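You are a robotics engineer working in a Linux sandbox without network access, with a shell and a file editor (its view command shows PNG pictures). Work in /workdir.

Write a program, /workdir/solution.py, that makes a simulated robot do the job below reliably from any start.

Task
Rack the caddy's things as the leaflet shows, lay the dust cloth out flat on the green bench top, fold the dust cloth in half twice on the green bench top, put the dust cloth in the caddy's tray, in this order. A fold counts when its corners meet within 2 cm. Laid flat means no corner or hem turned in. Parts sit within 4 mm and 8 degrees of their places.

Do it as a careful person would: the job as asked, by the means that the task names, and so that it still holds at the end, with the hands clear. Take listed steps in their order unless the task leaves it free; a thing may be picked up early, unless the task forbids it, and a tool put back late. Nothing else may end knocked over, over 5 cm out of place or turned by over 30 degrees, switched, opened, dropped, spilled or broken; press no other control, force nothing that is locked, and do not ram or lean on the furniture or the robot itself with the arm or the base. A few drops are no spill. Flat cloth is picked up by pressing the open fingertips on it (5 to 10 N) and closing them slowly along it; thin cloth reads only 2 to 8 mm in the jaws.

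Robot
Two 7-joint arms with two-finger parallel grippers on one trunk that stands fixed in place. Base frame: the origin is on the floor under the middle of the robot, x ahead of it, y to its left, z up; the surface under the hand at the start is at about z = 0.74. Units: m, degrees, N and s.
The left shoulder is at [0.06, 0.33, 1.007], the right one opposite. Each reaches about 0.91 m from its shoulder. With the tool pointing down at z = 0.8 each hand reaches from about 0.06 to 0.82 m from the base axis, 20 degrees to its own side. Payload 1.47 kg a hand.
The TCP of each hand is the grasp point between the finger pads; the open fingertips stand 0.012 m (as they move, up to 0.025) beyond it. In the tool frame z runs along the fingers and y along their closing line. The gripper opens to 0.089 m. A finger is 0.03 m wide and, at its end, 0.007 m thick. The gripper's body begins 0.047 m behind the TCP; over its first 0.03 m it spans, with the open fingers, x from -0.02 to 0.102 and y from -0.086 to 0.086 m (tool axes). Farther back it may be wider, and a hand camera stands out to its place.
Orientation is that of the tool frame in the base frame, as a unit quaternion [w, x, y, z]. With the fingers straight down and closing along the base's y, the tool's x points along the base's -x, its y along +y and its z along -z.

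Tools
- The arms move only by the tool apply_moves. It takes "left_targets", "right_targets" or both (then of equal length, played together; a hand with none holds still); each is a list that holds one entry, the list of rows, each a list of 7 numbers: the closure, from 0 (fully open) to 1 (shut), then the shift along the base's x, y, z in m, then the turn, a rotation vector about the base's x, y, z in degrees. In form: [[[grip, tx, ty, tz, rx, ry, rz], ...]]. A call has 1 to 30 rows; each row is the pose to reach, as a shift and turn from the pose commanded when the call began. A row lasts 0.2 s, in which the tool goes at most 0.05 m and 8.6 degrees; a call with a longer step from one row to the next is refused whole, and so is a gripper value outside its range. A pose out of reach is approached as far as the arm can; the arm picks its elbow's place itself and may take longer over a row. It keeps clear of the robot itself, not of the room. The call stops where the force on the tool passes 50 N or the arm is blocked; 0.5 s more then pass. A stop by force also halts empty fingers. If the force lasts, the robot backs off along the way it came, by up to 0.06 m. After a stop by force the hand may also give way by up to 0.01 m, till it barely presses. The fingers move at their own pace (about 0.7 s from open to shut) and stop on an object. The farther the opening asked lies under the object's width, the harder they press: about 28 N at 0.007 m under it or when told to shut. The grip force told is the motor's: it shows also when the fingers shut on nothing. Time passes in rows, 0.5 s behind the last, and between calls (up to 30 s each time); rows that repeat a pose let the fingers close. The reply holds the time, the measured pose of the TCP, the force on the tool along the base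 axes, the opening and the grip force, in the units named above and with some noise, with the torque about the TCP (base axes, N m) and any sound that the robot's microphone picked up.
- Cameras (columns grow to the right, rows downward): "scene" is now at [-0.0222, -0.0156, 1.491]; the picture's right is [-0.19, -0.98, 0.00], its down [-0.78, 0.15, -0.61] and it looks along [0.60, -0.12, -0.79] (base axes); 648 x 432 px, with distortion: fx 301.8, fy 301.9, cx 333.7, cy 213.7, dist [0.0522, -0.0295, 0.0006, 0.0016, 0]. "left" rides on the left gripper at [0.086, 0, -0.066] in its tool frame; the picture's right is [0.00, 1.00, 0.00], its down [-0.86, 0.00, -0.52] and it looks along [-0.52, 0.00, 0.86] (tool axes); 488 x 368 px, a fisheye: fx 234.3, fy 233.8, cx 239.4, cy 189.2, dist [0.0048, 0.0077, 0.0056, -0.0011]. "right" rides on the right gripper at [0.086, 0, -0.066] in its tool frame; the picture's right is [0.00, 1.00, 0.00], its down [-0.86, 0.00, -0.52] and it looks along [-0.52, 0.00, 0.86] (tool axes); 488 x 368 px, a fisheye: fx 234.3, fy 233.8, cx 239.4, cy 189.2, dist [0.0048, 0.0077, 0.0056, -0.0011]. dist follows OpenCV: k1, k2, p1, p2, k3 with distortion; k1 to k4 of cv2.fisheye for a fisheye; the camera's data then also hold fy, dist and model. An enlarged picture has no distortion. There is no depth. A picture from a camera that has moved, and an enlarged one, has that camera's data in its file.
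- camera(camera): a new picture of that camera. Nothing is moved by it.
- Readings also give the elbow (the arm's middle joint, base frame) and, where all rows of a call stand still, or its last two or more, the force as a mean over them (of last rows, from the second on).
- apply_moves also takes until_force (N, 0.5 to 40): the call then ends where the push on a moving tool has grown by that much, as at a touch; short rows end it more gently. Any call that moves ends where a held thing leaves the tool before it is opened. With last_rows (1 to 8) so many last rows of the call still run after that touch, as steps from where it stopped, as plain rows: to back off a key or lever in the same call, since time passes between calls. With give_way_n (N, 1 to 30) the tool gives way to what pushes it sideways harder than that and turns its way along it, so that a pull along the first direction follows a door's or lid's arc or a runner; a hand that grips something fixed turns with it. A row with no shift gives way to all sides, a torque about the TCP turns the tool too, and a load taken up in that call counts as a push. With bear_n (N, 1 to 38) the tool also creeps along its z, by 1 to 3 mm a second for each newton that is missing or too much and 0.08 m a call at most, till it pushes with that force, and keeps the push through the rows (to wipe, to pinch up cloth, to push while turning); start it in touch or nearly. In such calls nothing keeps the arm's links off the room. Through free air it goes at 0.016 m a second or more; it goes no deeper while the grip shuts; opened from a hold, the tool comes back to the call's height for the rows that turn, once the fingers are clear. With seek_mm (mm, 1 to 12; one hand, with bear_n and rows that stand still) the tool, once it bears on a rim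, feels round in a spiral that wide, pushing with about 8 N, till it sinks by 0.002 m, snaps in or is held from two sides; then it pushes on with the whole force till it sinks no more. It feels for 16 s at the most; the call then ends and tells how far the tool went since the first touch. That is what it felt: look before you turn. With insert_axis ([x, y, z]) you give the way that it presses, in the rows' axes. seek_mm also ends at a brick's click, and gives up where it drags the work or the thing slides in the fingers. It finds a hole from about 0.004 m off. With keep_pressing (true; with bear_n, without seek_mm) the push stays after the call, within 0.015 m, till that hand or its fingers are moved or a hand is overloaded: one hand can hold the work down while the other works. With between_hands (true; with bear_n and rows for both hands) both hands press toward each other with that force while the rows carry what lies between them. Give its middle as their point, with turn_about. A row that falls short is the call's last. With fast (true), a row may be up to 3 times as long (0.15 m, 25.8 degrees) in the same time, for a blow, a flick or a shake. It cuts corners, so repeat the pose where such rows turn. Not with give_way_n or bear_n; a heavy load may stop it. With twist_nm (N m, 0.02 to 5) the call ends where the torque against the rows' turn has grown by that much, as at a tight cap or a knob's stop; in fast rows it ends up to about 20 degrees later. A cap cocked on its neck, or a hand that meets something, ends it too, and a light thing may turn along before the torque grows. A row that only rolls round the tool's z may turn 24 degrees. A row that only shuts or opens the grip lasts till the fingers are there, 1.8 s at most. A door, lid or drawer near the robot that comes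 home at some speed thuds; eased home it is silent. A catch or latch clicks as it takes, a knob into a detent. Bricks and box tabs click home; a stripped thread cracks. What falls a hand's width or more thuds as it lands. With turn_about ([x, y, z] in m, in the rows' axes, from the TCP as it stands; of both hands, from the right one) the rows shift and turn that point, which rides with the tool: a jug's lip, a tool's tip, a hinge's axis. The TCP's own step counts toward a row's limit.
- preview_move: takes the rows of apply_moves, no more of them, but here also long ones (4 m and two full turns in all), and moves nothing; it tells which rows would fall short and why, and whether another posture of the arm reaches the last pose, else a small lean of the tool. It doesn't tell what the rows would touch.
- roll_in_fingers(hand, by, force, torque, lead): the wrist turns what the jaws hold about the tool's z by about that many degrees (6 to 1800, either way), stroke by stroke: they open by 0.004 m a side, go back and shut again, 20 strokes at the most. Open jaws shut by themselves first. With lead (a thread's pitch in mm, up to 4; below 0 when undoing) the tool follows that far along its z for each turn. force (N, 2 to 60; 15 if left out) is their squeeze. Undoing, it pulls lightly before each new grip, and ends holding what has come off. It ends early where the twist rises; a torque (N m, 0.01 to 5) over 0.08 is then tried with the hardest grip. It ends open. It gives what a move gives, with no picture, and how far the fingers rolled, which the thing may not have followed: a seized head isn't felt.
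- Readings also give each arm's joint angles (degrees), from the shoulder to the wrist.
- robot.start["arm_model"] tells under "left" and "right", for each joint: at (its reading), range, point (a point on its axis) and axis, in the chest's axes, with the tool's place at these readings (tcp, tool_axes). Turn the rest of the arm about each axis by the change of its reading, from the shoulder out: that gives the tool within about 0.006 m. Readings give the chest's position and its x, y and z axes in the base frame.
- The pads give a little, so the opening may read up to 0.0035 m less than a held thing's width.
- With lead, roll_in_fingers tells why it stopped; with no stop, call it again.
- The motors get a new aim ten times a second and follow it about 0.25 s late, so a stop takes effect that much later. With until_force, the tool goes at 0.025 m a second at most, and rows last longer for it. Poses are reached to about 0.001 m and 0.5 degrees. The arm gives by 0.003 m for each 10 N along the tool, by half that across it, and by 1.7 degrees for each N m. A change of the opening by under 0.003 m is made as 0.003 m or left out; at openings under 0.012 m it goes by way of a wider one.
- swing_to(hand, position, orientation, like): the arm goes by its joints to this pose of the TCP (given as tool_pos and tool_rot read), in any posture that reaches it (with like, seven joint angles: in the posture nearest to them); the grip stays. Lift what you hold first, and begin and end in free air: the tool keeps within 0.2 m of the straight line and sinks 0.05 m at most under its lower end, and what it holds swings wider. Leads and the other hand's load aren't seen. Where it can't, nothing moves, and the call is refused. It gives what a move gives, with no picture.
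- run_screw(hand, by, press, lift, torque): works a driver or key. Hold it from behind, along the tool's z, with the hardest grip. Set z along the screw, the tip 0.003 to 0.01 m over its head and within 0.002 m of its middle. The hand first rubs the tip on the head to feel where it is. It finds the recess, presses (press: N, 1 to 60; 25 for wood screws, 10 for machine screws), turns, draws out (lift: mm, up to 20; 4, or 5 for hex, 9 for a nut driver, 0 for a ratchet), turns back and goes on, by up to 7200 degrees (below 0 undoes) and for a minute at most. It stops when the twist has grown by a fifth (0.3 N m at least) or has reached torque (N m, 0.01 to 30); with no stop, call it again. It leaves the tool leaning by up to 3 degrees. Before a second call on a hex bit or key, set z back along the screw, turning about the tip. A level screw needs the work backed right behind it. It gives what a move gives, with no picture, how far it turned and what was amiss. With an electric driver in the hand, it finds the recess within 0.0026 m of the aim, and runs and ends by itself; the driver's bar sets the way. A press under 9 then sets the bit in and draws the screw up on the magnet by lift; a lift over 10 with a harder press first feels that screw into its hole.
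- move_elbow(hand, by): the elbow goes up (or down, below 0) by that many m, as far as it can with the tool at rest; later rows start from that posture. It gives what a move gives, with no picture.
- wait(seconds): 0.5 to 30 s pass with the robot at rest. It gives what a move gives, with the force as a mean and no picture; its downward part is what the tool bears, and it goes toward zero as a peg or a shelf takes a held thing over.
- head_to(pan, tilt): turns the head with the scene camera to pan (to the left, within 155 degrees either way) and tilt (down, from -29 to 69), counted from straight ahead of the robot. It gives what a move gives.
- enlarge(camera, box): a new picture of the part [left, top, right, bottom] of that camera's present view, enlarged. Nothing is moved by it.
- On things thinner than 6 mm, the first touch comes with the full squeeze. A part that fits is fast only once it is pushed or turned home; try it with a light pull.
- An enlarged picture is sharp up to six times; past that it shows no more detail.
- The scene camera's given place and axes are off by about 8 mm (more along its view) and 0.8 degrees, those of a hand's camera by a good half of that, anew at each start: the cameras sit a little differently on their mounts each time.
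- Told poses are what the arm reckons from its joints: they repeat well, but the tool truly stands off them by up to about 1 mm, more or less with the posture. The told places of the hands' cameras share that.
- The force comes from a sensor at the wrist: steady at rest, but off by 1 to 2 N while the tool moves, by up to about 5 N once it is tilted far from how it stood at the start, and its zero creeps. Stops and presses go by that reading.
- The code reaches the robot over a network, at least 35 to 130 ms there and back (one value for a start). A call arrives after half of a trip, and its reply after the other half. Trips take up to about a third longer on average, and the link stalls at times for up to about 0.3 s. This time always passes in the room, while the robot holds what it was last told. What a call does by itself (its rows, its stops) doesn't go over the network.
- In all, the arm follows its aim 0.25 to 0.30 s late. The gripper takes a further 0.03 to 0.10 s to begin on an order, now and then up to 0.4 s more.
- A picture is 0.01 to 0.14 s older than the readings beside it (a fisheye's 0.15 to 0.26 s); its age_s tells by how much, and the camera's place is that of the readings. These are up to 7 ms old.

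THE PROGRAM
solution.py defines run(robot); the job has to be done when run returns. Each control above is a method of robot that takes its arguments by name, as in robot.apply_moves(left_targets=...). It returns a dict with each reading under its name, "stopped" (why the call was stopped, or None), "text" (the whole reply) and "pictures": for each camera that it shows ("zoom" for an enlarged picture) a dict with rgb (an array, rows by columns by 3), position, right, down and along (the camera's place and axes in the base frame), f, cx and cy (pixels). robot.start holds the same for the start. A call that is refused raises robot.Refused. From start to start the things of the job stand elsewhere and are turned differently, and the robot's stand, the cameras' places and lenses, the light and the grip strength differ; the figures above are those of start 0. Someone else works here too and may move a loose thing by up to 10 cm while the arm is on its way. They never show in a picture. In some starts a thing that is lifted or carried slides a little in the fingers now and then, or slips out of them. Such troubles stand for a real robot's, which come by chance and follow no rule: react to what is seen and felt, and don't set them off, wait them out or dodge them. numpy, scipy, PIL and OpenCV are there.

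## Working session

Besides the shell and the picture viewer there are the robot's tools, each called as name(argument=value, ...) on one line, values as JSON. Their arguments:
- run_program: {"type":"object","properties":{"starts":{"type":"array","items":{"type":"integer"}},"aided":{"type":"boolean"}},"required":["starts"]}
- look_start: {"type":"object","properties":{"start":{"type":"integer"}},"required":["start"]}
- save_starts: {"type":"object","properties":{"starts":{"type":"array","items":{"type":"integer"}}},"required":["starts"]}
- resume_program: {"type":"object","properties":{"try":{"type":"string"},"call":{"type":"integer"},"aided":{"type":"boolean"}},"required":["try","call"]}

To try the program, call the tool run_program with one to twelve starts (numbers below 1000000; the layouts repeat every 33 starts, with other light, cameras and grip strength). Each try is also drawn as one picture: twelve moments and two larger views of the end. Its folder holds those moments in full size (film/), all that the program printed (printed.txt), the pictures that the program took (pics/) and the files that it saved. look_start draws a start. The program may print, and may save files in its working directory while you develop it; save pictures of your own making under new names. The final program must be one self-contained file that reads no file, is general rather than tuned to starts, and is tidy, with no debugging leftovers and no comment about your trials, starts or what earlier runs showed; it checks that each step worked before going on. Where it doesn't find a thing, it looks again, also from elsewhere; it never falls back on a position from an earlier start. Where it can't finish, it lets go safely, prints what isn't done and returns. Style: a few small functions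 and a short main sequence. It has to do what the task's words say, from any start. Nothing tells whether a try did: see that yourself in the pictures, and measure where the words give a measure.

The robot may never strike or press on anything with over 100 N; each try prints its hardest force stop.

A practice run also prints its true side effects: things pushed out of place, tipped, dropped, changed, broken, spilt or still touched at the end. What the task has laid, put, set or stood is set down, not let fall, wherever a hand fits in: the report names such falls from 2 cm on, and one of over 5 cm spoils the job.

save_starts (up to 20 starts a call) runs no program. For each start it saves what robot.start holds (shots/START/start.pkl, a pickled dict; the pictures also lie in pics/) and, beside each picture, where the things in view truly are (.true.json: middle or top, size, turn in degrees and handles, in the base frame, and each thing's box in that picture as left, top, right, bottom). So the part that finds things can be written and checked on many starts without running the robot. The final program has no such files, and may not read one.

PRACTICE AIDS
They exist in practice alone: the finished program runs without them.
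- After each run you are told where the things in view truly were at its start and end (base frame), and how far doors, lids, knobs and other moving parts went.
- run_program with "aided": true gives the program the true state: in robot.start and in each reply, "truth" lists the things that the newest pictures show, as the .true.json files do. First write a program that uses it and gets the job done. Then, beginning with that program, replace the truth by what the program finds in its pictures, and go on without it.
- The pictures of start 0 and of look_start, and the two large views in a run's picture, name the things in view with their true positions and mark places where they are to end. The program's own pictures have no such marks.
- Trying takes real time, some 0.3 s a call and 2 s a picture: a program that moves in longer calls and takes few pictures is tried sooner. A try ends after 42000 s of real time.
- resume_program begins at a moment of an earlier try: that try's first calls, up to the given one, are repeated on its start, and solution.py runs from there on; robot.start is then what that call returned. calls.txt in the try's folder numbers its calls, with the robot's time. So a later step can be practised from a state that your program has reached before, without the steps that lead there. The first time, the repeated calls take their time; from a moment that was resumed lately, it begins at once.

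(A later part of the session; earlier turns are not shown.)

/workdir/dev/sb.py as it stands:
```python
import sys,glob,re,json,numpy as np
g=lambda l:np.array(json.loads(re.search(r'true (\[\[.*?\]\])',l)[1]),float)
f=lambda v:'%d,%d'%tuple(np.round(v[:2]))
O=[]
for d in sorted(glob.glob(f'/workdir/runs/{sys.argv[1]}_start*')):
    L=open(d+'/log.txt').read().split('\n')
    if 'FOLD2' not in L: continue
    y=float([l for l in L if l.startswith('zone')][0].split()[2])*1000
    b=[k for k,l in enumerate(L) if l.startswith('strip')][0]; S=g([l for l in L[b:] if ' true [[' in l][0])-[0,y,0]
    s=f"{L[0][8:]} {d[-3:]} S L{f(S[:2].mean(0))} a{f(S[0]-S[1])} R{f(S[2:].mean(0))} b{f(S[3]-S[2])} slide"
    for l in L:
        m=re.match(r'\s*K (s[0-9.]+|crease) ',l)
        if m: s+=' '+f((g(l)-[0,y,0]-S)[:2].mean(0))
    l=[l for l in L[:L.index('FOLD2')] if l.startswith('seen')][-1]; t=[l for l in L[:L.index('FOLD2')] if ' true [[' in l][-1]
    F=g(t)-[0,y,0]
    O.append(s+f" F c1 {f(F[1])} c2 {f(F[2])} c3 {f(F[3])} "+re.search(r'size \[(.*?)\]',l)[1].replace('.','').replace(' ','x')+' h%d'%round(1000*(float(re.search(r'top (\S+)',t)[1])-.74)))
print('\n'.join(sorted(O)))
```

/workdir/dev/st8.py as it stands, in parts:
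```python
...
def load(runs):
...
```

```bash
cd /workdir; cat dev/src/f_cloth.py
```

```text
# -------------------------------------------------------- handling the cloth

HEM_GRIP = 0.024  # how much of a hem the fingers take when it juts over the bench's edge
INSET = 0.03  # from the folded cloth's corners to the hold on its hems
PINCH = 0.05  # how much cloth the fingers gather for the first fold
FLAP = 0.021  # from a pinch's middle to the hem beside it
ELBOW_OUT = {"left": [35, 50, 30, 100, -85, 55, -147],  # postures in which a hand can lean far over at the edge
             "right": [-10, 40, 60, 140, -118, 66, 52]}
VIEW_BOX = [60, 40, 420, 280]


class Zone(NamedTuple):
    """The free part of the bench: its near edge and its middle."""
    edge: float
    y: float


def finger_end(width):
    """How far the fingers stand beyond the TCP at this opening."""
    return np.interp(width, [0, 0.035, 0.05, 0.07, OPEN], [TIP, TIP, 0.0228, 0.0184, 0.012])


def with_width(pose, width, still):
    """The pose at another opening, with the finger on the side still staying where it is."""
    _, closing, fingers = pose.rotation.as_matrix().T
    shift = (closing * np.sign(closing[:2] @ still) * (pose.width - width) / 2
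             + fingers * (finger_end(pose.width) - finger_end(width)))
    return pose.moved(shift[:2], shift[2]).but(width=width)


def poses(rig, hands=SIDE):
    return {hand: rig.pose(hand) for hand in hands}


def follow(rig, pairs, **options):
    rig.move({hand: [pair[hand] for pair in pairs] for hand in SIDE}, **options)


def check_cloth_held(rig, hands):
    if any(map(rig.empty, hands)):
        raise Failed("the cloth is not in the fingers")


def withdraw(rig):
    """Takes both hands up and apart."""
    rig.move({hand: in_reach(hand, pose.moved(0.03 * SIDE[hand] * LEFT).but(z=max(pose.z, 0.87)))
              for hand, pose in poses(rig).items()})
    rig.swing("left", Pose(0.4, 0.45, 1.0, 0))
    rig.swing("right", Pose(0.45, -0.2, 1.02, 0))
    rig.move({hand: pose.but(width=OPEN) for hand, pose in poses(rig).items()})


def set_down(rig):
    """Lowers whatever the hands hold till it touches, and lets it go."""
    loaded = poses(rig, [hand for hand in SIDE if rig.presses(hand) and not rig.empty(hand)])
    if loaded:
        rig.move({hand: in_reach(hand, pose.but(z=min(pose.z, BENCH_Z + 0.012))) for hand, pose in loaded.items()},
                 until_force=3)
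    for hand in SIDE:
        rig.let_go(hand, min(rig.gap(hand) + 0.015, OPEN), HOVER_Z)


def look_down(rig, xy, yaw=0.0, hand="right"):
    pose = Pose(*xy - 0.045 * unit(yaw), 1.045, yaw, *12 * unit(yaw))
    too_far = distance(pose.xy, SHOULDER[hand][:2]) - 0.82
    rig.move({hand: in_reach(hand, pose.moved(-max(too_far, 0) * unit(yaw)), unit(yaw))}, rest=1)
    return rig.view(hand, VIEW_BOX)


def find_heap(rig, edge):
    return Outline(rig.view("scene"), (edge + 0.26, 0.2), (0.25, 0.45), 0.76)


def see_cloth(rig, zone):
    withdraw(rig)
    middle = np.array([zone.edge + CLOTH / 2, zone.y])
    return Outline(look_down(rig, middle), middle, CLOTH / 2 + 0.04, BENCH_Z + 0.002)


def see_strip(rig, zone):
    """Looks at the cloth after its first fold, with the left hand."""
    pose = rig.pose("left")
    rig.move({"left": in_reach("left", pose.moved(0.03 * LEFT, 0.08))})
    view = look_down(rig, np.array([zone.edge + 0.04, zone.y + 0.12]), hand="left")
    strip = Outline(view, (zone.edge + 0.08, zone.y + 0.02), (0.14, 0.2), BENCH_Z + 0.004)
    if strip.size[0] > CLOTH / 2 + 0.02:
        raise Failed("the hems of the first fold do not meet")
    return strip


def see_packet(rig, zone):
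    """Looks at the cloth after its second fold."""
    middle = np.array([zone.edge + 0.05, zone.y + CLOTH / 4])
    packet = Outline(look_down(rig, middle), middle, 0.2, BENCH_Z + 0.005)
    if packet.size.max() > CLOTH / 2 + 0.02:
        raise Failed("the hems of the second fold do not meet")
    return packet


def pressing(hand, xy, z, yaw, width, lean=0):
    """A pose with both fingertips on the plane z, turned from yaw no more than reaching it takes."""
    for turn in range(0, 40, 4):
        way = unit(wrap(yaw + SIDE[hand] * turn, bearing(hand, xy), 180))
        pose = in_reach(hand, Pose(*xy, z, yaw + SIDE[hand] * turn, *lean * way, width), way, headroom=0.06)
        tilt = np.hypot(pose.lean_x, pose.lean_y)
        if tilt < 47 and reaches(hand, pose.moved(up=0.06)):
            return pose.moved(up=0.015 * np.sin(np.radians(tilt)))
    raise Failed("the cloth is out of reach")


def touch_down(rig, holds, gap):
    rig.move({hand: [in_reach(hand, hold.but(z=0.88)), hold.moved(up=0.04), hold.moved(up=gap)]
              for hand, hold in holds.items()})
    for hand, hold in holds.items():
        if not rig.move({hand: hold.moved(up=-0.012)}, step=0.005, until_force=3):
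            raise Failed("the fingers felt nothing under them")


def pinch(rig, holds, gap):
    """Pinches the cloth up with these hands, wider and harder with one that missed it."""
    for force in (8, 9, 10):
        touch_down(rig, holds, gap)
        rig.move(poses(rig, holds), rest=3, bear_n=force)
        rig.move({hand: [pose.but(width=pose.width / 2), pose.but(width=0)]
                  for hand, pose in poses(rig, holds).items()}, rest=4, bear_n=force)
        rig.move({hand: pose.moved(up=0.03) for hand, pose in poses(rig, holds).items()}, step=0.015)
        holds = {hand: hold.but(width=hold.width + 0.008) for hand, hold in holds.items() if rig.empty(hand)}
        if not holds:
            return
    raise Failed("the cloth could not be pinched up")


def push_back_leaflet(rig, zone):
    """Nudges the leaflet's stand back where it leaves the cloth no room."""
    for _ in range(3):
        foot = nearest_obstacle(look_down(rig, np.array([zone.edge + CLOTH / 2, zone.y])), zone)
        if foot[0] > zone.edge + CLOTH + 0.017:
            return
        start = in_reach("right", Pose(*foot - 0.035 * AWAY, BENCH_Z + 0.008, 90, 30, 0, 0), AWAY, 0.06)
        end = in_reach("right", start.but(x=zone.edge + CLOTH + 0.01), AWAY)
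        rig.move({"right": [start.moved(-0.04 * AWAY, 0.1), start]})
        rig.move({"right": end}, until_force=15)
        rig.move({"right": start.moved(-0.04 * AWAY, 0.1)})


def pinch_corners(rig, xy):
    """Pinches up the two near corners of the cloth that lies about xy."""
    heap = Outline(look_down(rig, xy, bearing("right", xy)), xy, 0.25, 0.75)
    holds = {}
    for hand, inset, lean in (("left", 0.01, 0), ("right", 0.02, 30)):
        spot = heap.corner(NEAR, SIDE[hand]) + turned((0.029, -SIDE[hand] * inset), heap.yaw)
        holds[hand] = pressing(hand, spot, 0.7465, heap.yaw + 92, 0.045, lean)
    for hand in ("right", "left"):
        rig.swing(hand, in_reach(hand, holds[hand].but(z=0.9)))
    pinch(rig, holds, gap=0.03)


def hang_and_lay(rig, zone):
    """Hangs the cloth taut from its held corners and lays it toward the robot.

    The hands open beyond the bench's edge, where the pinched hem can spring out.
    """
    start = poses(rig)
    span = start["left"].xy - start["right"].xy
    middle, half, askew = start["right"].xy + span / 2, distance(span, 0) / 2 - 0.004, wrap(heading(span) - 90)

    def pair(xy, z, half, askew=0.0):
        arm = half * unit(90 + askew)
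        return {hand: in_reach(hand, Pose(*xy + SIDE[hand] * arm, z, 90 * round(pose.yaw / 90) + askew, width=0))
                for hand, pose in start.items()}

    free = np.array([0.52, zone.y + 0.01])  # the right hand holds farther from its side than the left one
    rig.move({hand: in_reach(hand, pose.but(z=0.93)) for hand, pose in start.items()}, step=0.035)
    follow(rig, [pair(0.7 * middle + 0.3 * free, 1.09, half, 0.6 * askew), pair(free, 1.1, half)], step=0.04)
    check_cloth_held(rig, SIDE)
    follow(rig, [pair(free, 1.1, CLOTH / 2)], step=0.005, until_force=2)
    half = distance(rig.pose("left").xy, rig.pose("right").xy) / 2 - 0.003
    way = [pair(np.array([zone.edge + x, free[1]]), z, half)
           for x, z in ((0.3, 1.06), (0.25, 1.005), (0.02, 0.775), (-0.03, 0.75))]
    follow(rig, way[:1], step=0.035, rest=1)
    follow(rig, way[1:], step=0.025)
    check_cloth_held(rig, SIDE)
    rig.move({hand: pose.but(width=0.05) for hand, pose in poses(rig).items()}, rest=1)
    rig.move({hand: pose.moved(-0.01 * AWAY, 0.06) for hand, pose in poses(rig).items()}, step=0.02)


def draw(rig, ends, shifts):
    """Presses a fingertip of each of these hands on the cloth and draws it along by its shift, to its end."""
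    touch_down(rig, {hand: end.moved(-shifts[hand]) for hand, end in ends.items()}, 0.015)
    rig.move(poses(rig, ends), rest=2, bear_n=5)
    rig.move({hand: pose.moved(shifts[hand]) for hand, pose in poses(rig, ends).items()}, step=0.008, bear_n=5)


def draw_in(rig, zone):
    """Draws the laid cloth by its far corners till it is all on the bench; gives its outline."""
    places, ends = {}, {}
    for hand, side in SIDE.items():
        places[hand] = np.array([zone.edge + CLOTH + 0.006, zone.y + side * (CLOTH / 2 - 0.002)])
        end = Pose(*places[hand] - (0.024, side * 0.028), BENCH_Z + 0.004, -90 * side, 10, 0, 0)
        ends[hand] = in_reach(hand, end, AWAY, 0.06)
    for drawn in range(3):
        outline = see_cloth(rig, zone)
        shifts = {hand: places[hand] - outline.corner(FAR, side) for hand, side in SIDE.items()}
        if drawn == 2 or distance(list(shifts.values()), 0).max() < 0.012:
            return outline
        draw(rig, ends, shifts)


def spread_cloth(rig, zone):
    """Lays the cloth out flat; gives its outline."""
    for _ in range(3):
        with suppress(Failed):
            pinch_corners(rig, find_heap(rig, zone.edge).centre)
            hang_and_lay(rig, zone)
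            outline = draw_in(rig, zone)
            if outline.dent() < 0.016:
                return outline
        set_down(rig)
        withdraw(rig)
        rig.park("left")
    raise Failed("the cloth would not lie flat")


def pinch_middle(rig, outline):
    """Pinches the spread cloth up at both ends of its middle line."""
    middles = {hand: (outline.corner(NEAR, side) + outline.corner(FAR, side)) / 2 - 0.003 * AWAY
               for hand, side in SIDE.items()}
    way = heading(middles["left"] - middles["right"])
    holds = {hand: pressing(hand, middles[hand] - side * FLAP * unit(way), BENCH_Z + 0.002, way + 90 * side + 90, PINCH)
             for hand, side in SIDE.items()}
    pinch(rig, holds, gap=0.012)


def fold_once(rig, zone):
    """Lifts the cloth by its middle line and lays it away from the robot, the right corners jutting over the edge.

    The right hand keeps hold of the crease. Gives the frame of the middle of the hems.
    """
    start, hang, askew = poses(rig), (CLOTH - PINCH) / 2, -7
    half = distance(start["left"].xy, start["right"].xy) / 2

    def pair(x, z, yaw):
        middle = (zone.edge + x - 0.007, zone.y, yaw)
        return {hand: in_reach(hand, Pose(*placed((0, side * half), middle), BENCH_Z + z, yaw - 90 * side, width=0))
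                for hand, side in SIDE.items()}

    rig.move({hand: in_reach(hand, pose.but(z=BENCH_Z + hang + 0.025)) for hand, pose in start.items()}, step=0.02)
    rig.move(pair(-0.025, hang + 0.02, 0), step=0.025, rest=1)
    follow(rig, [pair(-0.022, hang - 0.03, 0), pair(0.03, hang - 0.045, 0),
                 pair(hang - 0.045, 0.04, askew), pair(hang, 0.012, askew)], step=0.02)
    check_cloth_held(rig, SIDE)
    free_crease(rig, "left")
    return np.r_[placed((-hang - 0.003, 0), (zone.edge + hang - 0.007, zone.y, askew)), askew]


def free_crease(rig, hand):
    """Lets a pinched crease go and strokes it down."""
    rig.move({hand: rig.pose(hand).but(width=0.024)}, rest=1)
    pose = rig.pose(hand)
    stroke = ((0, 0.008), (0.03, 0.012), (0.03, 0.06))
    rig.move({hand: [in_reach(hand, pose.moved(x * AWAY, z)) for x, z in stroke]}, step=0.012)


def hem_hold(hand, zone, y):
    """A hold on hems at the bench's edge, as flat as the robot's table and its other arm let the wrist be."""
    other_arm = SHOULDER[hand][:2] * (1, -1)
    room = zone.edge - max(0.135, other_arm[0] + 0.034 + np.sqrt(max(0.125 ** 2 - (y - other_arm[1]) ** 2, 0)))
    lean = np.degrees(np.arcsin(np.clip(room / 0.27, 0.47, 0.77)))
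    return Pose(zone.edge - 0.004, y, BENCH_Z + np.interp(lean, (28, 50), (0.008, 0.002)), 90, lean, 0, 0)


def grip_hem(rig, hand, hold):
    """Comes up under the hems that jut over the edge and shuts on their faces."""
    wide = with_width(hold, 0.085, -AWAY)
    rig.swing(hand, wide.moved((-0.02, 0.03 * SIDE[hand]), 0.1), ELBOW_OUT[hand])
    under = ((-0.03, 0.07), (-0.03, -0.02), (-0.018, -0.042), (-0.002, -0.042))
    up = ((-0.002, -0.032), (-0.008, -0.022), (-0.009, -0.013), (-0.003, -0.007), (0, -0.002), (0, 0))
    rig.move({hand: [wide.moved(x * AWAY, z) for x, z in under]}, step=0.02)
    rig.move({hand: [wide.moved(x * AWAY, z) for x, z in up]}, step=0.005)
    rig.move({hand: [with_width(hold, width, -AWAY) for width in np.linspace(0.075, 0, 7)]}, rest=2)
    check_cloth_held(rig, [hand])


def free_hem(rig, hand, back):
    """Opens the upper finger and draws the lower one out from under the hems."""
    opened = with_width(rig.pose(hand), 0.03, back)
    rig.move({hand: opened}, rest=1)
    rig.move({hand: [opened.moved(x * back, z) for x, z in ((0.015, 0), (0.03, 0.02), (0.035, 0.06))]}, step=0.01)


def fold_again(rig, zone, strip):
    """Turns the right half of the strip over onto its left half, by its hems and its crease."""
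    way = strip[2]
    see_strip(rig, zone)
    grip_hem(rig, "left", hem_hold("left", zone, placed((0, FLAP - CLOTH / 2), strip)[1]))
    near, far = rig.pose("left"), rig.pose("right").but(lean_x=0, lean_y=0)

    def mirrored(pose, spring):
        return (*placed(turned(pose.xy - strip[:2], -way) * (1, -1) + spring, strip), BENCH_Z)

    near_goal = Pose(*mirrored(near, (0.004, 0.001)), 270 + 2 * way, *min(near.lean_x, 38) * unit(2 * way), 0)
    far_goal = Pose(*mirrored(far, (-0.001, -0.005)), far.yaw - 180, width=0)

    def pair(share, z, turn):
        left, right = (between(a, b, share).but(z=BENCH_Z + z, yaw=between(a, b, turn).yaw)
                       for a, b in ((near, near_goal), (far, far_goal)))
        slack = np.sin(np.pi * turn)  # the held hems stand across the strip while the hands turn
        right = right.moved(-0.012 * slack * unit(way), -0.015 * slack * (share > 0.2))
        return {"left": left, "right": in_reach("right", right)}

    rise = ((0.02, 0.025, 0.08), (0.1, 0.065, 0.3), (0.25, 0.11, 0.45), (0.5, 0.13, 0.5))
    fall = ((0.6, 0.125, 0.7), (0.75, 0.103, 0.9), (0.9, 0.06, 1), (0.97, 0.03, 1), (1, 0.016, 1))
    for keys in (rise, fall):
        follow(rig, [pair(*key) for key in keys], step=0.02, roll=True)
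    check_cloth_held(rig, SIDE)
    free_crease(rig, "right")
    free_hem(rig, "left", -unit(way))


def draw_to_edge(rig, zone):
    """Draws the folded cloth along till its corners jut over the edge; gives a hold on them."""
    for _ in range(3):
        packet = see_packet(rig, zone)
        hold = hem_hold("right", zone, packet.corner(NEAR, 1)[1] - INSET)
        jut = zone.edge - packet.near_side(hold.y)
        if jut > HEM_GRIP - 0.003:
            return hold
        end = in_reach("right", Pose(zone.edge + 0.022, hold.y - 0.015, BENCH_Z + 0.008, 90, 10, 0, 0), AWAY, 0.06)
        draw(rig, {"right": end}, {"right": (jut - HEM_GRIP - (hold.z - BENCH_Z)) * AWAY})
        rig.move({"right": rig.pose("right").moved(up=0.04)}, step=0.015)
    raise Failed("the folded cloth would not slide to the edge")


def lift_packet(rig, hold):
    """Takes the folded cloth by its four corners."""
    grip_hem(rig, "right", hold)
    hold = rig.pose("right")
    way = ((0.01, 0, 0.04, 50), (0.06, -0.03, 0.13, 35), (0.1, -0.06, 0.23, 20), (0.06, -0.06, 0.35, 15))
    rig.move({"right": [in_reach("right", hold.moved((x, y), z).but(lean_x=min(lean, hold.lean_x)))
                        for x, y, z, lean in way]}, step=0.02)
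    check_cloth_held(rig, ["right"])


def over_tray(caddy, x, y, z, lean):
    """A pose of the hand that holds the packet over the tray, with the rack not behind it."""
    ahead = bearing("right", caddy[:2])
    yaw = min(wrap(caddy[2] + np.array([0, 90, 180]), ahead), key=lambda yaw: abs(yaw - ahead + 25))
    xy = placed((x, y + CLOTH / 4 - INSET), np.r_[caddy[:2], yaw])
    return in_reach("right", Pose(*xy, TRAY_Z + z, yaw + 90, *lean * unit(yaw), 0))


def carry_packet(rig, survey):
    """Hangs the packet over the tray, following the caddy if that has been moved."""
    for _ in range(3):
        rig.move({"right": over_tray(survey.frame, 0.05, -0.06, 0.345, 15)}, step=0.025, rest=1)
        frame = fit_caddy(rig.view("right"), survey.frame)
        if frame is None or distance(frame[:2], survey.frame[:2]) < 0.01:
            return
        survey.follow(frame)


def lay_packet(rig, caddy):
    """Lays the hanging packet in the middle of the tray.

    One finger pins the packet to the tray while the other lets its corners fall back.
    """
    rig.move({"right": over_tray(caddy, 0.083, -0.065, 0.22, 15)}, step=0.025, rest=1)
    way = ((0.083, -0.065, 0.175, 15), (0.053, -0.052, 0.15, 17), (0.003, -0.025, 0.1, 20),
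           (-0.027, 0.002, 0.05, 20), (-0.042, 0.004, 0.028, 16), (-0.05, -0.004, 0.016, 12))
    rig.move({"right": [over_tray(caddy, *key) for key in way]}, step=0.015)
    end = over_tray(caddy, -0.05, -0.004, 0.004, 12)
    rig.move({"right": end}, step=0.004, until_force=2)
    check_cloth_held(rig, ["right"])
    back = unit(end.yaw + 90)
    opening = [with_width(rig.pose("right"), width, -back) for width in np.linspace(0.012, 0.034, 5)]
    rig.move({"right": opening}, rest=2)
    away = ((0.004, 0.015), (0.012, 0.06), (0.012, 0.16))
    rig.move({"right": [in_reach("right", opening[-1].moved(x * back, z)) for x, z in away]}, step=0.01)
```

```bash
cd /workdir; dev/py sb.py 049; cat dev/sa.py; cat dev/pv.py; grep -c . runs/049_*/log.txt; sed -n '/FOLD2/,$p' runs/049_start599/log.txt | cut -c1-260 | head -40
```

```text
f 599 S L16,187 a3,10 R-26,-150 b1,5 slide 0,0 0,0 0,0 -2,0 F c1 13,182 c2 9,184 c3 19,188 167x156 h30
f 618 S L13,185 a2,10 R-27,-152 b2,6 slide 0,0 0,0 0,0 -1,0 F c1 11,181 c2 8,191 c3 16,189 168x165 h24
f 639 S L10,186 a3,7 R-26,-152 b2,2 slide 0,-1 0,0 -2,-2 -4,-4 F c1 4,178 c2 5,183 c3 16,190 166x159 h31
g 604 S L12,188 a2,9 R-29,-148 b-2,3 slide -10,-16 -10,-16 -12,-17 -13,-18 F c1 -3,164 c2 -6,187 c3 -3,189 169x166 h25
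g 624 S L12,188 a3,10 R-28,-148 b3,4 slide -7,-12 -7,-12 -9,-8 -12,-8 F c1 -2,174 c2 0,183 c3 5,186 168x162 h25
g 648 S L12,189 a2,8 R-30,-148 b1,3 slide -14,-18 -14,-18 -18,-19 -20,-19 F c1 -8,166 c2 3,182 c3 9,186 164x166 h24
h 606 S L16,186 a2,7 R-26,-150 b1,3 slide 0,-2 0,-2 1,-2 -3,-4 F c1 12,178 c2 5,183 c3 14,185 169x165 h31
h 632 S L14,186 a3,10 R-27,-151 b6,3 slide 0,0 0,0 -2,-3 -3,-4 F c1 9,177 c2 4,185 c3 18,190 168x159 h30
h 651 S L14,186 a3,11 R-27,-150 b2,6 slide 0,0 0,0 -4,-7 -8,-7 F c1 4,173 c2 -4,185 c3 0,188 173x160 h30
i 615 S L10,186 a0,10 R-30,-150 b2,5 slide -1,-4 -1,-4 -3,-8 -4,-9 F c1 5,172 c2 2,186 c3 11,192 166x164 h29
i 637 S L14,186 a3,11 R-28,-149 b0,2 slide 0,-4 0,-4 -2,-6 -6,-7 F c1 7,173 c2 6,183 c3 13,189 169x163 h29
i 657 S L13,188 a2,8 R-31,-148 b2,3 slide 1,0 1,0 1,0 -2,0 F c1 10,184 c2 2,182 c3 10,188 171x157 h25
"""sa.py RUNS [-v]: y (and x) of c0,c2,c3 from c1 at each stage, and the changes between stages"""
import sys,glob,re,json,numpy as np
np.set_printoptions(suppress=True,precision=1,linewidth=200)
g=lambda l:np.array(json.loads(re.search(r'true (\[\[.*?\]\])',l)[1]),float)
sp=lambda C:max(np.linalg.norm(a-b) for a in C for b in C)
R=[]
for run in sys.argv[1].split(','):
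  for d in sorted(glob.glob(f'/workdir/runs/{run}_start*')):
    L=open(d+'/log.txt').read().split('\n')
    if not any(l.startswith('INTRAY') for l in L): print('no tray',d); continue
    r=dict(s=run+'/'+d.split('start')[1],v=L[0][8:])
    last=lambda tag:g([l for l in L[:L.index(tag)] if ' true [[' in l][-1])
    r['F']=last('FOLD2'); r['P']=last('PUSHED')
    I=g([l for l in L if l.startswith('INTRAY')][0]); n=0
    rot=lambda C:np.c_[-C[:,1],C[:,0],C[:,2]]
    while not I[1,0]<0<I[1,1] and n<4: I=rot(I); n+=1
    r['I']=I
    for l in L:
      m=re.match(r'\s*K (\w+)|(HOME)',l)
      if m and 'true' in l:
        C=g(l); k=m[1] or 'H'
        if k in('laid','H'):
          for _ in range(n): C=rot(C)
        r[k]=C
    R.append(r)
ST=['F','P','grip2','lifted','laid','I']
rel=lambda C:(C[[0,2,3]]-C[1])
if '-v' in sys.argv:
  for r in sorted(R,key=lambda r:r['v']): print(r['s'],r['v'],' | '.join(k+' '+' '.join('%d,%d'%tuple(p[:2]) for p in rel(r[k])) for k in ('F','P','I')),'=%.0f %.0f'%(sp(r['F']),sp(r['H'])))
for v in sorted({r['v'] for r in R}) if '-a' not in sys.argv else [None]:
  Q=[r for r in R if v in(None,r['v']) and ('-a' not in sys.argv or sp(r['F'])<26)]
  print('variant',v,len(Q),'spread F %.1f H %.1f'%tuple(np.mean([[sp(r['F']),sp(r['H'])] for r in Q],0)))
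  prev=None
  for k in ST:
    q=[r for r in Q if k in r]
    if not q: continue
    A=np.array([rel(r[k]) for r in q]); s=f'  {k:6} y {A[...,1].mean(0)} sd {A[...,1].std(0)} x {A[...,0].mean(0)} sd {A[...,0].std(0)}'
    if prev:
      D=np.array([rel(r[k])-rel(r[prev]) for r in q if prev in r]); s+=f' dy {D[...,1].mean(0)} sd {D[...,1].std(0)}'
    print(s); prev=k
"""pv.py RUN starts: plan of the packet on the bench, with the strip's outline (white) and the true corners"""
import cv2,numpy as np,glob,sys,json,re
exec(open('/workdir/dev/final_v3.py').read())
g=lambda l:np.array(json.loads(re.search(r'true (\[\[.*?\]\])',l)[1]),float)
T=[]
for s in sys.argv[2].split(','):
    d=f'/workdir/runs/{sys.argv[1]}_start{s}'; L=open(d+'/log.txt').read().split('\n')
    z=[l for l in L if l.startswith('zone')][0].split(); y,x0=float(z[2]),float(z[4])
    mount=np.array(re.search(r'\[(.*)\]',[l for l in L if l.startswith('mount')][0])[1].split(),float)/1000
    b=[k for k,l in enumerate(L) if l.startswith('strip')][0]; S=g([l for l in L[b:] if ' true [[' in l][0])
    F=g([l for l in L[:L.index('FOLD2')] if ' true [[' in l][-1])
    for p in sorted(glob.glob(d+'/pics/*_zoom.png')):
        J=json.load(open(p[:-3]+'json'))
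        if J['f']>550 and cv2.imread(p).shape[1]<600: keep=globals().setdefault('KK',{}).setdefault(s,[]); keep.append((p,J))
    p,J=KK[s][-2]; J['rgb']=cv2.imread(p)
    pts=grid((x0+.085,y+.095),(.115,.125),.00075)
    im=np.ascontiguousarray(np.clip(View(J,mount).plan(pts,.744),0,255).astype(np.uint8).transpose(1,0,2)[::-1,::-1])
    px=lambda q:(int((y*1000+220-q[1])/.75),int((200-q[0])/.75))
    for k in range(4): cv2.circle(im,px(F[k]),2,[(0,0,0),(255,0,0),(255,255,255),(0,255,0)][k],-1)
    u=(S[3,:2]-S[0,:2]); u/=np.linalg.norm(u); n=np.array([-u[1],u[0]]); m=(S[0,:2]+S[3,:2])/2
    cv2.polylines(im,[np.array([px(q) for q in (S[0,:2],S[0,:2]+166*n,m+166*n,m)])],True,(255,255,255),1)
    T.append(cv2.putText(im,s,(4,22),0,.7,(255,255,255),2))
while len(T)%4: T.append(T[0]*0)
cv2.imwrite('/tmp/a.png',np.vstack([np.hstack(T[k:k+4]) for k in range(0,len(T),4)]))
runs/049_start599/log.txt:36
runs/049_start604/log.txt:37
runs/049_start606/log.txt:34
runs/049_start615/log.txt:35
runs/049_start618/log.txt:35
runs/049_start624/log.txt:36
runs/049_start632/log.txt:34
runs/049_start637/log.txt:35
runs/049_start639/log.txt:34
runs/049_start648/log.txt:35
runs/049_start651/log.txt:34
runs/049_start657/log.txt:36
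FOLD2
seen t 196.5 c [88. 79.] size [167. 156.] yaw -6.4 area 0.223 dent 184
   true [[16, 167, 1], [13, 157, 3], [9, 159, 8], [19, 163, 9]] top 0.77 open 0.26 spread 11
seen t 209.9 c [56. 81.] size [170. 158.] yaw -3.6 area 0.229 dent 182
   true [[-20, 164, -1], [-22, 154, 0], [-26, 158, 6], [-17, 163, 7]] top 0.77 open 0.25 spread 10
PUSHED
SHORT right grip_hem [ 0.35   0.133  0.742 90.    50.354  0.     0.   ] 0.009 1 [22.6, 54.3, 60.2, 119.0, -106.7, 86.3, 50.0]
hem t=220.9 r:[0.356, 0.1342, 0.7485] [89.0, 51.0, -0.0] F[2.2, 1.0, 7.7] T[-0.09, -0.28, -0.07] w0.0056 g27.9 
  K grip2 true [[-11, 165, 19], [-13, 155, 23], [-14, 163, 26], [-7, 167, 23]] top 0.77 open 0.25 spread 13
  K lifted true [[-4, 165, 55], [-6, 154, 59], [-7, 162, 62], [0, 166, 59]] top 0.804 open 0.24 spread 13
```

```bash
cd /workdir; cat > dev/sc.py <<'E'
import sys,glob,re,json,numpy as np
g=lambda l:np.array(json.loads(re.search(r'true (\[\[.*?\]\])',l)[1]),float)
sp=lambda C:max(np.linalg.norm(a-b) for a in C for b in C)
O=[]
for d in sorted(glob.glob(f'/workdir/runs/{sys.argv[1]}_start*')):
    L=open(d+'/log.txt').read().split('\n')
    if 'PUSHED' not in L: print('nopush',d); continue
    last=lambda tag:g([l for l in L[:L.index(tag)] if ' true [[' in l][-1])
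    r={'F':last('FOLD2'),'P':last('PUSHED')}
    for l in L:
        m=re.match(r'\s*K (grip2|lifted)',l)
        if m: r[m[1][0].upper()]=g(l)
    O.append(f"{L[0][8:]} {d[-3:]} "+' | '.join(k+' '+' '.join('%d,%d'%tuple((C[i]-C[1])[:2]) for i in (0,2,3))+' =%.0f'%sp(C) for k,C in r.items()))
print('\n'.join(sorted(O)))
E
dev/py sc.py 049; sed -i 's/p,J=KK\[s\]\[-2\]/p,J=KK[s][int(sys.argv[3]) if len(sys.argv)>3 else -2]/' dev/pv.py; dev/py pv.py 049 599,618,639,604,624,648,606,632,651,615,637,657 -2
```

```text
f 599 F 3,10 -4,2 6,6 =13 | P 2,10 -4,4 5,9 =12 | G 2,10 -1,8 6,12 =13 | L 2,11 -1,8 6,12 =13
f 618 F 2,9 -3,10 5,8 =10 | P 1,10 -3,11 3,9 =11 | G 2,10 -2,14 1,9 =15 | L 1,10 -3,13 0,8 =14
f 639 F 4,8 1,5 12,12 =17 | P 4,8 0,8 12,16 =20 | G 5,9 3,12 9,19 =21 | L 5,9 2,12 9,19 =21
g 604 F 1,10 -3,23 0,25 =25 | P 1,10 -11,26 -18,26 =32 | G 2,9 -10,26 -18,28 =35 | L 3,10 -8,27 -16,28 =35
g 624 F 3,11 2,9 7,12 =14 | P 2,11 1,11 6,15 =16 | G 3,11 2,12 5,17 =18 | L 2,11 1,12 5,18 =19
g 648 F 1,8 11,16 17,20 =26 | P 1,7 10,16 15,22 =27 | G 1,8 8,19 11,27 =31 | L 1,7 7,18 10,27 =30
h 606 F 2,9 -7,5 2,7 =11 | P 1,8 -7,7 2,7 =10 | G 2,9 -3,14 1,11 =16 | L 2,9 -1,15 3,11 =18
h 632 F 3,11 -5,8 9,13 =16 | P 3,10 -5,10 9,15 =18 | G 3,10 -2,13 5,17 =18 | L 3,11 -2,13 7,17 =18
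h 651 F 3,13 -8,12 -4,15 =16 | P 2,13 -8,12 -6,16 =17 | G 4,12 -6,13 -4,18 =20 | L 4,13 -6,13 -2,17 =20
i 615 F 0,12 -3,14 6,20 =21 | P 0,11 -4,15 4,23 =24 | G 1,11 -2,17 4,25 =25 | L 1,11 -3,18 4,25 =25
i 637 F 2,12 -1,10 6,16 =17 | P 2,11 -2,10 4,16 =17 | G 2,11 -1,15 2,19 =19 | L 2,10 0,14 3,19 =19
i 657 F 2,8 -8,-2 0,4 =14 | P 2,8 -7,0 0,9 =12 | G 2,9 -5,3 -1,13 =14 | L 2,9 -6,3 -1,12 =14Traceback (most recent call last):
  File "/workdir/dev/pv.py", line 15, in <module>
    p,J=KK[s][int(sys.argv[3]) if len(sys.argv)>3 else -2]; J['rgb']=cv2.imread(p)
        ~~~~~^^^^^^^^^^^^^^^^^^^^^^^^^^^^^^^^^^^^^^^^^^^^^
IndexError: list index out of range
```

View /tmp/a.png

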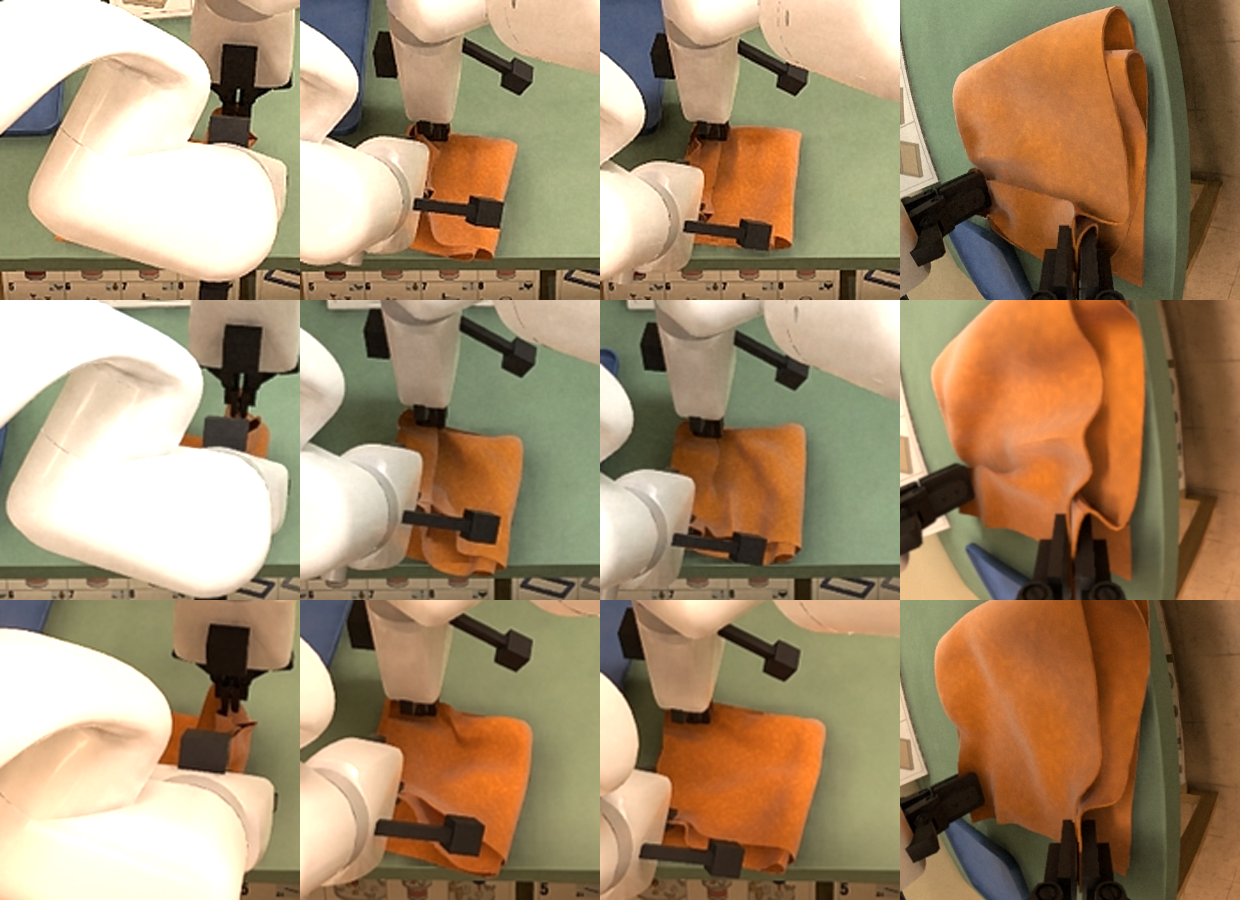

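```bash
cd /workdir; python3 - <<'E'
import glob,json,cv2
for p in sorted(glob.glob('runs/049_start599/pics/*.png')):
    J=json.load(open(p[:-3]+'json')); print(p.split('/')[-1],round(J['f']),cv2.imread(p).shape,[round(x,2) for x in J['position']])
E
```

```text
000_left.png 234 (368, 488, 3) [0.3, 0.05, 1.16]
000_right.png 234 (368, 488, 3) [0.41, -0.36, 1.06]
000_scene.png 281 (432, 648, 3) [-0.02, 0.0, 1.49]
005_scene.png 281 (432, 648, 3) [-0.02, 0.0, 1.49]
009_right.png 234 (368, 488, 3) [0.71, -0.43, 1.04]
011_right.png 234 (368, 488, 3) [0.65, -0.49, 1.04]
015_right.png 234 (368, 488, 3) [0.67, -0.35, 1.04]
017_right.png 234 (368, 488, 3) [0.68, -0.36, 1.04]
018_scene.png 281 (432, 648, 3) [-0.02, 0.0, 1.49]
019_scene.png 281 (432, 648, 3) [-0.02, 0.0, 1.49]
021_zoom.png 211 (488, 488, 3) [0.5, -0.03, 1.15]
023_zoom.png 211 (488, 488, 3) [0.55, -0.03, 1.15]
030_zoom.png 211 (488, 488, 3) [0.55, -0.03, 1.15]
031_scene.png 281 (432, 648, 3) [-0.02, 0.0, 1.49]
033_zoom.png 211 (488, 488, 3) [0.55, 0.35, 1.17]
063_zoom.png 211 (488, 488, 3) [0.54, -0.03, 1.15]
077_zoom.png 211 (488, 488, 3) [0.55, -0.03, 1.15]
095_zoom.png 211 (488, 488, 3) [0.41, 0.09, 1.15]
102_zoom.png 415 (436, 648, 3) [-0.02, 0.0, 1.49]
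105_zoom.png 415 (436, 648, 3) [-0.02, 0.0, 1.49]
107_zoom.png 415 (436, 648, 3) [-0.02, 0.0, 1.49]
108_left.png 234 (368, 488, 3) [0.32, 0.06, 0.83]
111_zoom.png 415 (436, 648, 3) [-0.02, 0.0, 1.49]
112_left.png 234 (368, 488, 3) [0.32, 0.06, 0.83]
122_zoom.png 211 (488, 488, 3) [0.43, 0.06, 1.15]
123_right.png 234 (368, 488, 3) [0.43, 0.06, 1.15]
124_zoom.png 641 (488, 488, 3) [0.43, 0.06, 1.15]
126_zoom.png 211 (488, 488, 3) [0.43, 0.06, 1.15]
134_zoom.png 211 (488, 488, 3) [0.43, 0.06, 1.15]
140_zoom.png 415 (436, 648, 3) [-0.02, 0.0, 1.49]
142_zoom.png 415 (436, 648, 3) [-0.02, 0.0, 1.49]
145_scene.png 281 (432, 648, 3) [-0.02, 0.0, 1.49]
```

```bash
cd /workdir; dev/py pv.py 049 599,618,639,604,624,648,606,632,651,615,637,657 -1
```

```text
(no output)
```

View /tmp/a.png

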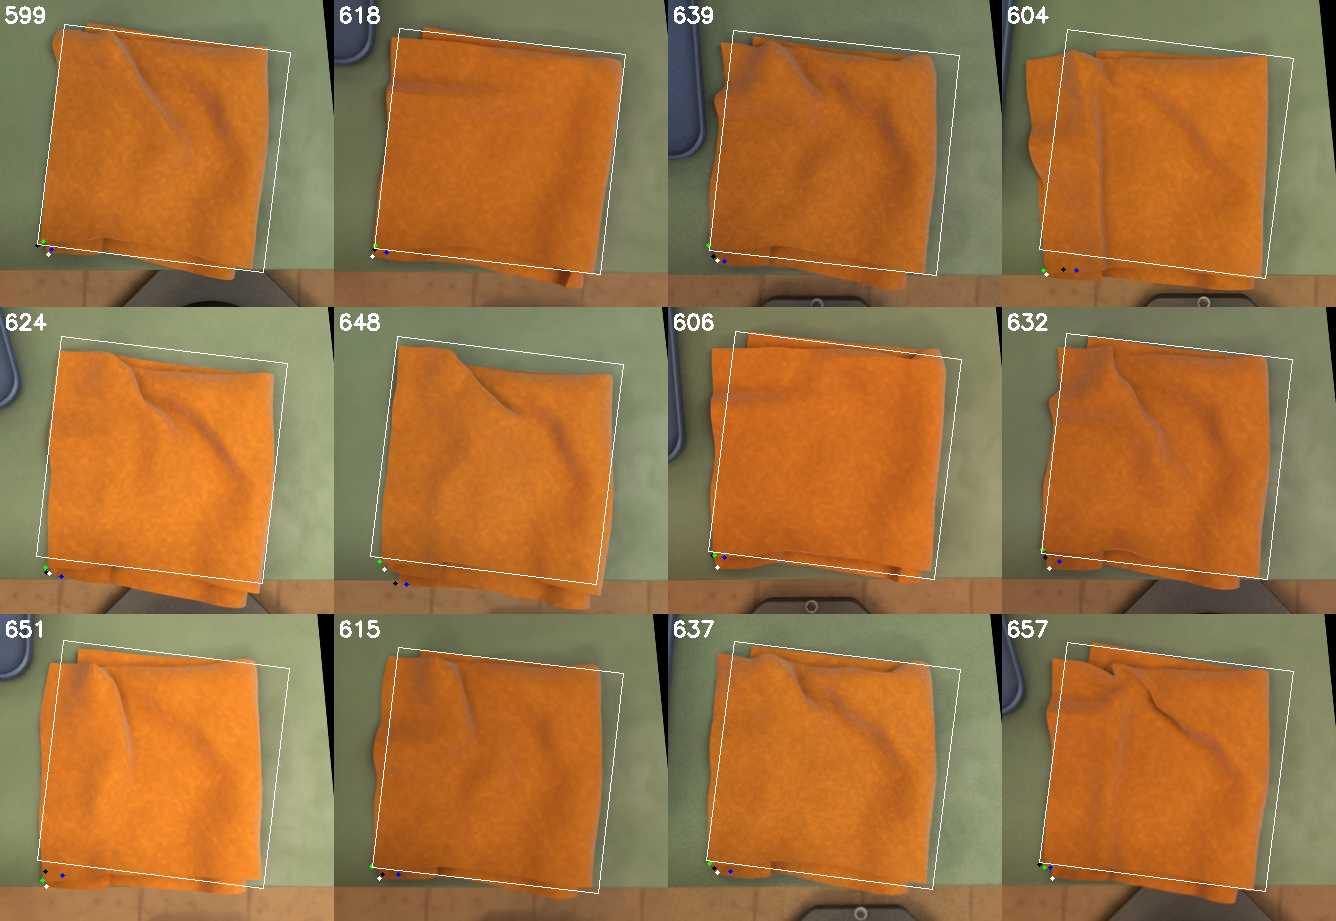

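```bash
cd /workdir; dev/py sa.py 046 -v; dev/py sb.py 046; dev/py sb.py 048; sed -n 1,40p dev/m_046.py | cut -c1-200
```

```text
no tray /workdir/runs/046_start526

a 562 S L15,188 a2,10 R-27,-146 b0,1 slide 1,2 1,3 0,5 -4,5 F c1 11,188 c2 7,180 c3 13,186 167x156 h27
a 571 S L15,187 a2,8 R-29,-149 b0,4 slide 1,2 2,4 2,5 -1,5 F c1 13,188 c2 5,184 c3 10,189 169x160 h27
a 582 S L13,188 a2,7 R-30,-149 b2,4 slide 4,8 4,8 2,8 -2,8 F c1 11,192 c2 2,186 c3 9,189 172x148 h29
b 564 S L15,186 a2,7 R-25,-150 b-2,2 slide 2,4 3,6 2,6 -18,0 F c1 -2,183 c2 3,168 c3 6,174 165x152 h40
b 573 S L8,185 a1,10 R-27,-152 b4,3 slide 4,5 2,8 12,18 -8,12 F c1 0,192 c2 9,183 c3 15,175 165x149 h40
b 585 S L12,186 a1,10 R-28,-150 b-1,1 slide 4,8 4,8 2,8 -10,4 F c1 0,185 c2 3,179 c3 4,183 165x141 h34
c 566 S L8,185 a2,11 R-32,-151 b1,4 slide 3,6 4,6 4,6 3,6 F c1 11,188 c2 2,185 c3 5,189 174x154 h36
c 576 S L10,186 a2,7 R-27,-149 b2,0 slide 2,4 2,4 2,5 -18,-5 F c1 -8,178 c2 1,176 c3 6,185 170x161 h33
c 588 S L18,188 a3,11 R-21,-150 b2,5 slide 2,2 2,4 2,4 2,4 F c1 18,187 c2 11,188 c3 18,184 169x162 h29
d 569 S L13,188 a4,8 R-27,-148 b4,0 slide 2,5 2,6 12,14 -2,16 F c1 10,200 c2 6,166 c3 2,172 164x148 h31
d 579 S L13,184 a2,7 R-25,-151 b6,-2 slide 2,5 2,5 10,12 -4,8 F c1 7,188 c2 5,184 c3 15,191 163x140 h47
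d 591 S L8,186 a1,9 R-28,-151 b2,4 slide 3,6 8,12 11,13 7,12 F c1 15,194 c2 4,191 c3 11,193 168x162 h25sed: can't read dev/m_046.py: No such file or directory
```

```bash
cd /workdir; cat runs/049_start604/log.txt | cut -c1-200 | head -20; cat dev/src/g_job.py; cat dev/build.sh
```

```text
VARIANT g
mount [  1.6252   1.093  -10.85    -0.0343   1.504    0.4188]
survey t 25.7 racked 0 loose 8 [  0.5241  -0.4445 -91.0203]
  cerr [-1.9 -0.5] -0.0 items bl(73,-73) gr(-73,-73) pu(40,1) re(-73,73) ro(0,73) ro(73,73) sa(0,-73) ye(-40,0)
foot [ 0.365 -0.219]
zone 0.4 -0.05 true 0.401
SHORT right pinch [ 0.485  0.214  0.782 85.969  2.626 30.339  0.   ] 0.009 1 [39.9, 40.7, 11.2, 98.0, 32.1, 21.0, -67.1]
pinched t=55.4 l:[0.5299, 0.3754, 0.771] [86.0, 0.0, 0.0] F[0.1, 0.2, 0.1] T[-0.03, 0.01, 0.02] w0.0027 g7.0 r:[0.4831, 0.2119, 0.774] [86.0, 2.0, 30.0] F[0.4, 0.3, -0.4] T[-0.01, 0.05, 0.03] w0.0023 
taut
seen t 84.0 c [119. -51.] size [250. 331.] yaw 0.2 area 0.717 dent 90
   true [[252, 129, 1], [-9, 116, -83], [-14, -211, -78], [252, -210, 1]] top 0.745 open 0.81 spread 432
seen t 107.5 c [174. -58.] size [335. 333.] yaw 0.0 area 0.969 dent 11
   true [[351, 121, 1], [8, 113, 1], [11, -222, 1], [351, -217, 1]] top 0.745 open 1.0 spread 483
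FLAT
pinched t=125.0 l:[0.576, 0.0927, 0.7668] [-90.0, 0.0, 0.0] F[0.0, -0.1, 0.0] T[0.01, 0.02, 0.01] w0.0023 g27.3 r:[0.5763, -0.1973, 0.7654] [90.0, -0.0, -0.0] F[0.2, 0.1, 0.0] T[0.0, 0.04, 0.01] w0.00
strip [ 0.0639 -0.052  -7.8533] size [164. 331.] corners [ 11. 131.] [ -31. -230.]
  peek true [[13, 142, 1], [11, 133, 2], [-28, -200, -2], [-30, -197, -7]] top 0.769 open 0.51 spread 344
hem t=155.1 l:[0.3986, -0.181, 0.747] [90.0, 51.0, 0.0] F[1.7, 1.2, 5.5] T[0.05, -0.32, -0.01] w0.0027 g27.8 
  K s0.5 true [[3, 127, 1], [1, 117, 2], [-3, -18, 142], [-1, -16, 142]] top 0.882 open 0.28 spread 145
  K s0.9 true [[3, 127, 1], [1, 117, 2], [18, 99, 93], [20, 101, 92]] top 0.833 open 0.23 spread 32


# ------------------------------------------------------------------ the job

def clear_zone(rig, survey, edge):
    """Makes room for the spread cloth between its heap and the caddy; gives that zone and the new survey."""
    caddy_limit = placed(CADDY_CORNERS, survey.frame)[:, 1].max() + CLOTH / 2 + 0.05
    y = min(find_heap(rig, edge).rim[:, 1].min() - CLOTH / 2 - 0.045, np.clip(caddy_limit, -0.05, 0))
    survey = slide_caddy(rig, survey, survey.frame - (0, max(caddy_limit - y, 0), 0))
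    zone = Zone(bench_edge(look_down(rig, np.array([edge + 0.15, y])), y), y)
    push_back_leaflet(rig, zone)
    return zone, survey


def fold_twice(rig, zone, outline):
    """Folds the spread cloth; gives the outline of the packet."""
    pinch_middle(rig, outline)
    fold_again(rig, zone, fold_once(rig, zone))
    withdraw(rig)
    return see_packet(rig, zone)


def stow_packet(rig, zone, survey):
    """Lays the folded cloth in the caddy's tray; gives the survey made before."""
    survey = survey_caddy(rig, survey.frame, survey.racked)
    lift_packet(rig, draw_to_edge(rig, zone))
    carry_packet(rig, survey)
    lay_packet(rig, survey.frame)
    tray = survey.frame[:2]
    laid = Outline(look_down(rig, tray, bearing("right", tray)), tray, 0.105, TRAY_Z + 0.005, survey.frame[2])
    if laid.area < 0.15 * CLOTH ** 2:
        raise Failed("the cloth does not lie in the tray")
    return survey


def do_job(rig):
    """Does the steps one after another, pausing after each."""
    rig.park("left")
    rig.call("head_to", pan=0, tilt=50)
    survey = survey_caddy(rig, calibrate(rig, find_caddy(rig)))
    home, edge = survey.frame, bench_edge(rig.view("scene"), 0)
    survey = rack_things(rig, survey, edge)
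    yield
    zone, survey = clear_zone(rig, survey, edge)
    outline = spread_cloth(rig, zone)
    yield
    fold_twice(rig, zone, outline)
    yield
    survey = stow_packet(rig, zone, survey)
    yield
    slide_caddy(rig, survey, home)
    yield


def run(robot):
    rig = Rig(robot)
    to_do = ["rack the things", "lay the cloth flat", "fold it twice", "put it in the tray", "slide the caddy back"]
    try:
        for _ in do_job(rig):
            to_do.pop(0)
    except Exception as failure:
        print(f"Stopped, because {failure}. Not done: {', '.join(to_do)}.")
        with suppress(Failed):
            set_down(rig)
    for hand in SIDE:
        with suppress(Failed):
            rig.park(hand)
#!/bin/bash
# usage: build.sh MAIN.py  (dev build)
cd /workdir; cat dev/src/[a-y]_*.py dev/debug.py "$@" > solution.py; python3 -c "import ast;ast.parse(open('solution.py').read())"
```

```bash
cd /workdir; ls runs/049_start604 runs/049_start604/pics | tr '\n' ' '; cat runs/049_start604/printed.txt | tail -5; python3 - <<'E'
import cv2,numpy as np,glob,json
T=[]
for p in sorted(glob.glob('runs/049_start604/pics/*_scene.png'))[-2:]+[q for q in sorted(glob.glob('runs/049_start604/pics/*_zoom.png')) if cv2.imread(q).shape[1]==648]:
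    T.append(cv2.putText(cv2.resize(cv2.imread(p),(432,288)),p.split('/')[-1],(4,22),0,.7,(0,0,255),2))
while len(T)%3: T.append(T[0]*0)
cv2.imwrite('/tmp/a.png',np.vstack([np.hstack(T[k:k+3]) for k in range(0,len(T),3)]))
E
```

```text
runs/049_start604: calls.txt film film.png log.txt pics printed.txt solution.py  runs/049_start604/pics: 000_left.json 000_left.png 000_right.json 000_right.png 000_scene.json 000_scene.png 005_scene.json 005_scene.png 008_right.json 008_right.png 011_right.json 011_right.png 013_right.json 013_right.png 016_right.json 016_right.png 017_scene.json 017_scene.png 018_scene.json 018_scene.png 020_zoom.json 020_zoom.png 022_zoom.json 022_zoom.png 023_scene.json 023_scene.png 025_zoom.json 025_zoom.png 054_zoom.json 054_zoom.png 068_zoom.json 068_zoom.png 086_zoom.json 086_zoom.png 095_zoom.json 095_zoom.png 097_zoom.json 097_zoom.png 099_zoom.json 099_zoom.png 100_left.json 100_left.png 103_zoom.json 103_zoom.png 104_left.json 104_left.png 114_zoom.json 114_zoom.png 115_right.json 115_right.png 116_zoom.json 116_zoom.png 118_zoom.json 118_zoom.png 126_zoom.json 126_zoom.png 134_zoom.json 134_zoom.png 140_zoom.json 140_zoom.png 142_zoom.json 142_zoom.png 146_scene.json 146_scene.png 
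```

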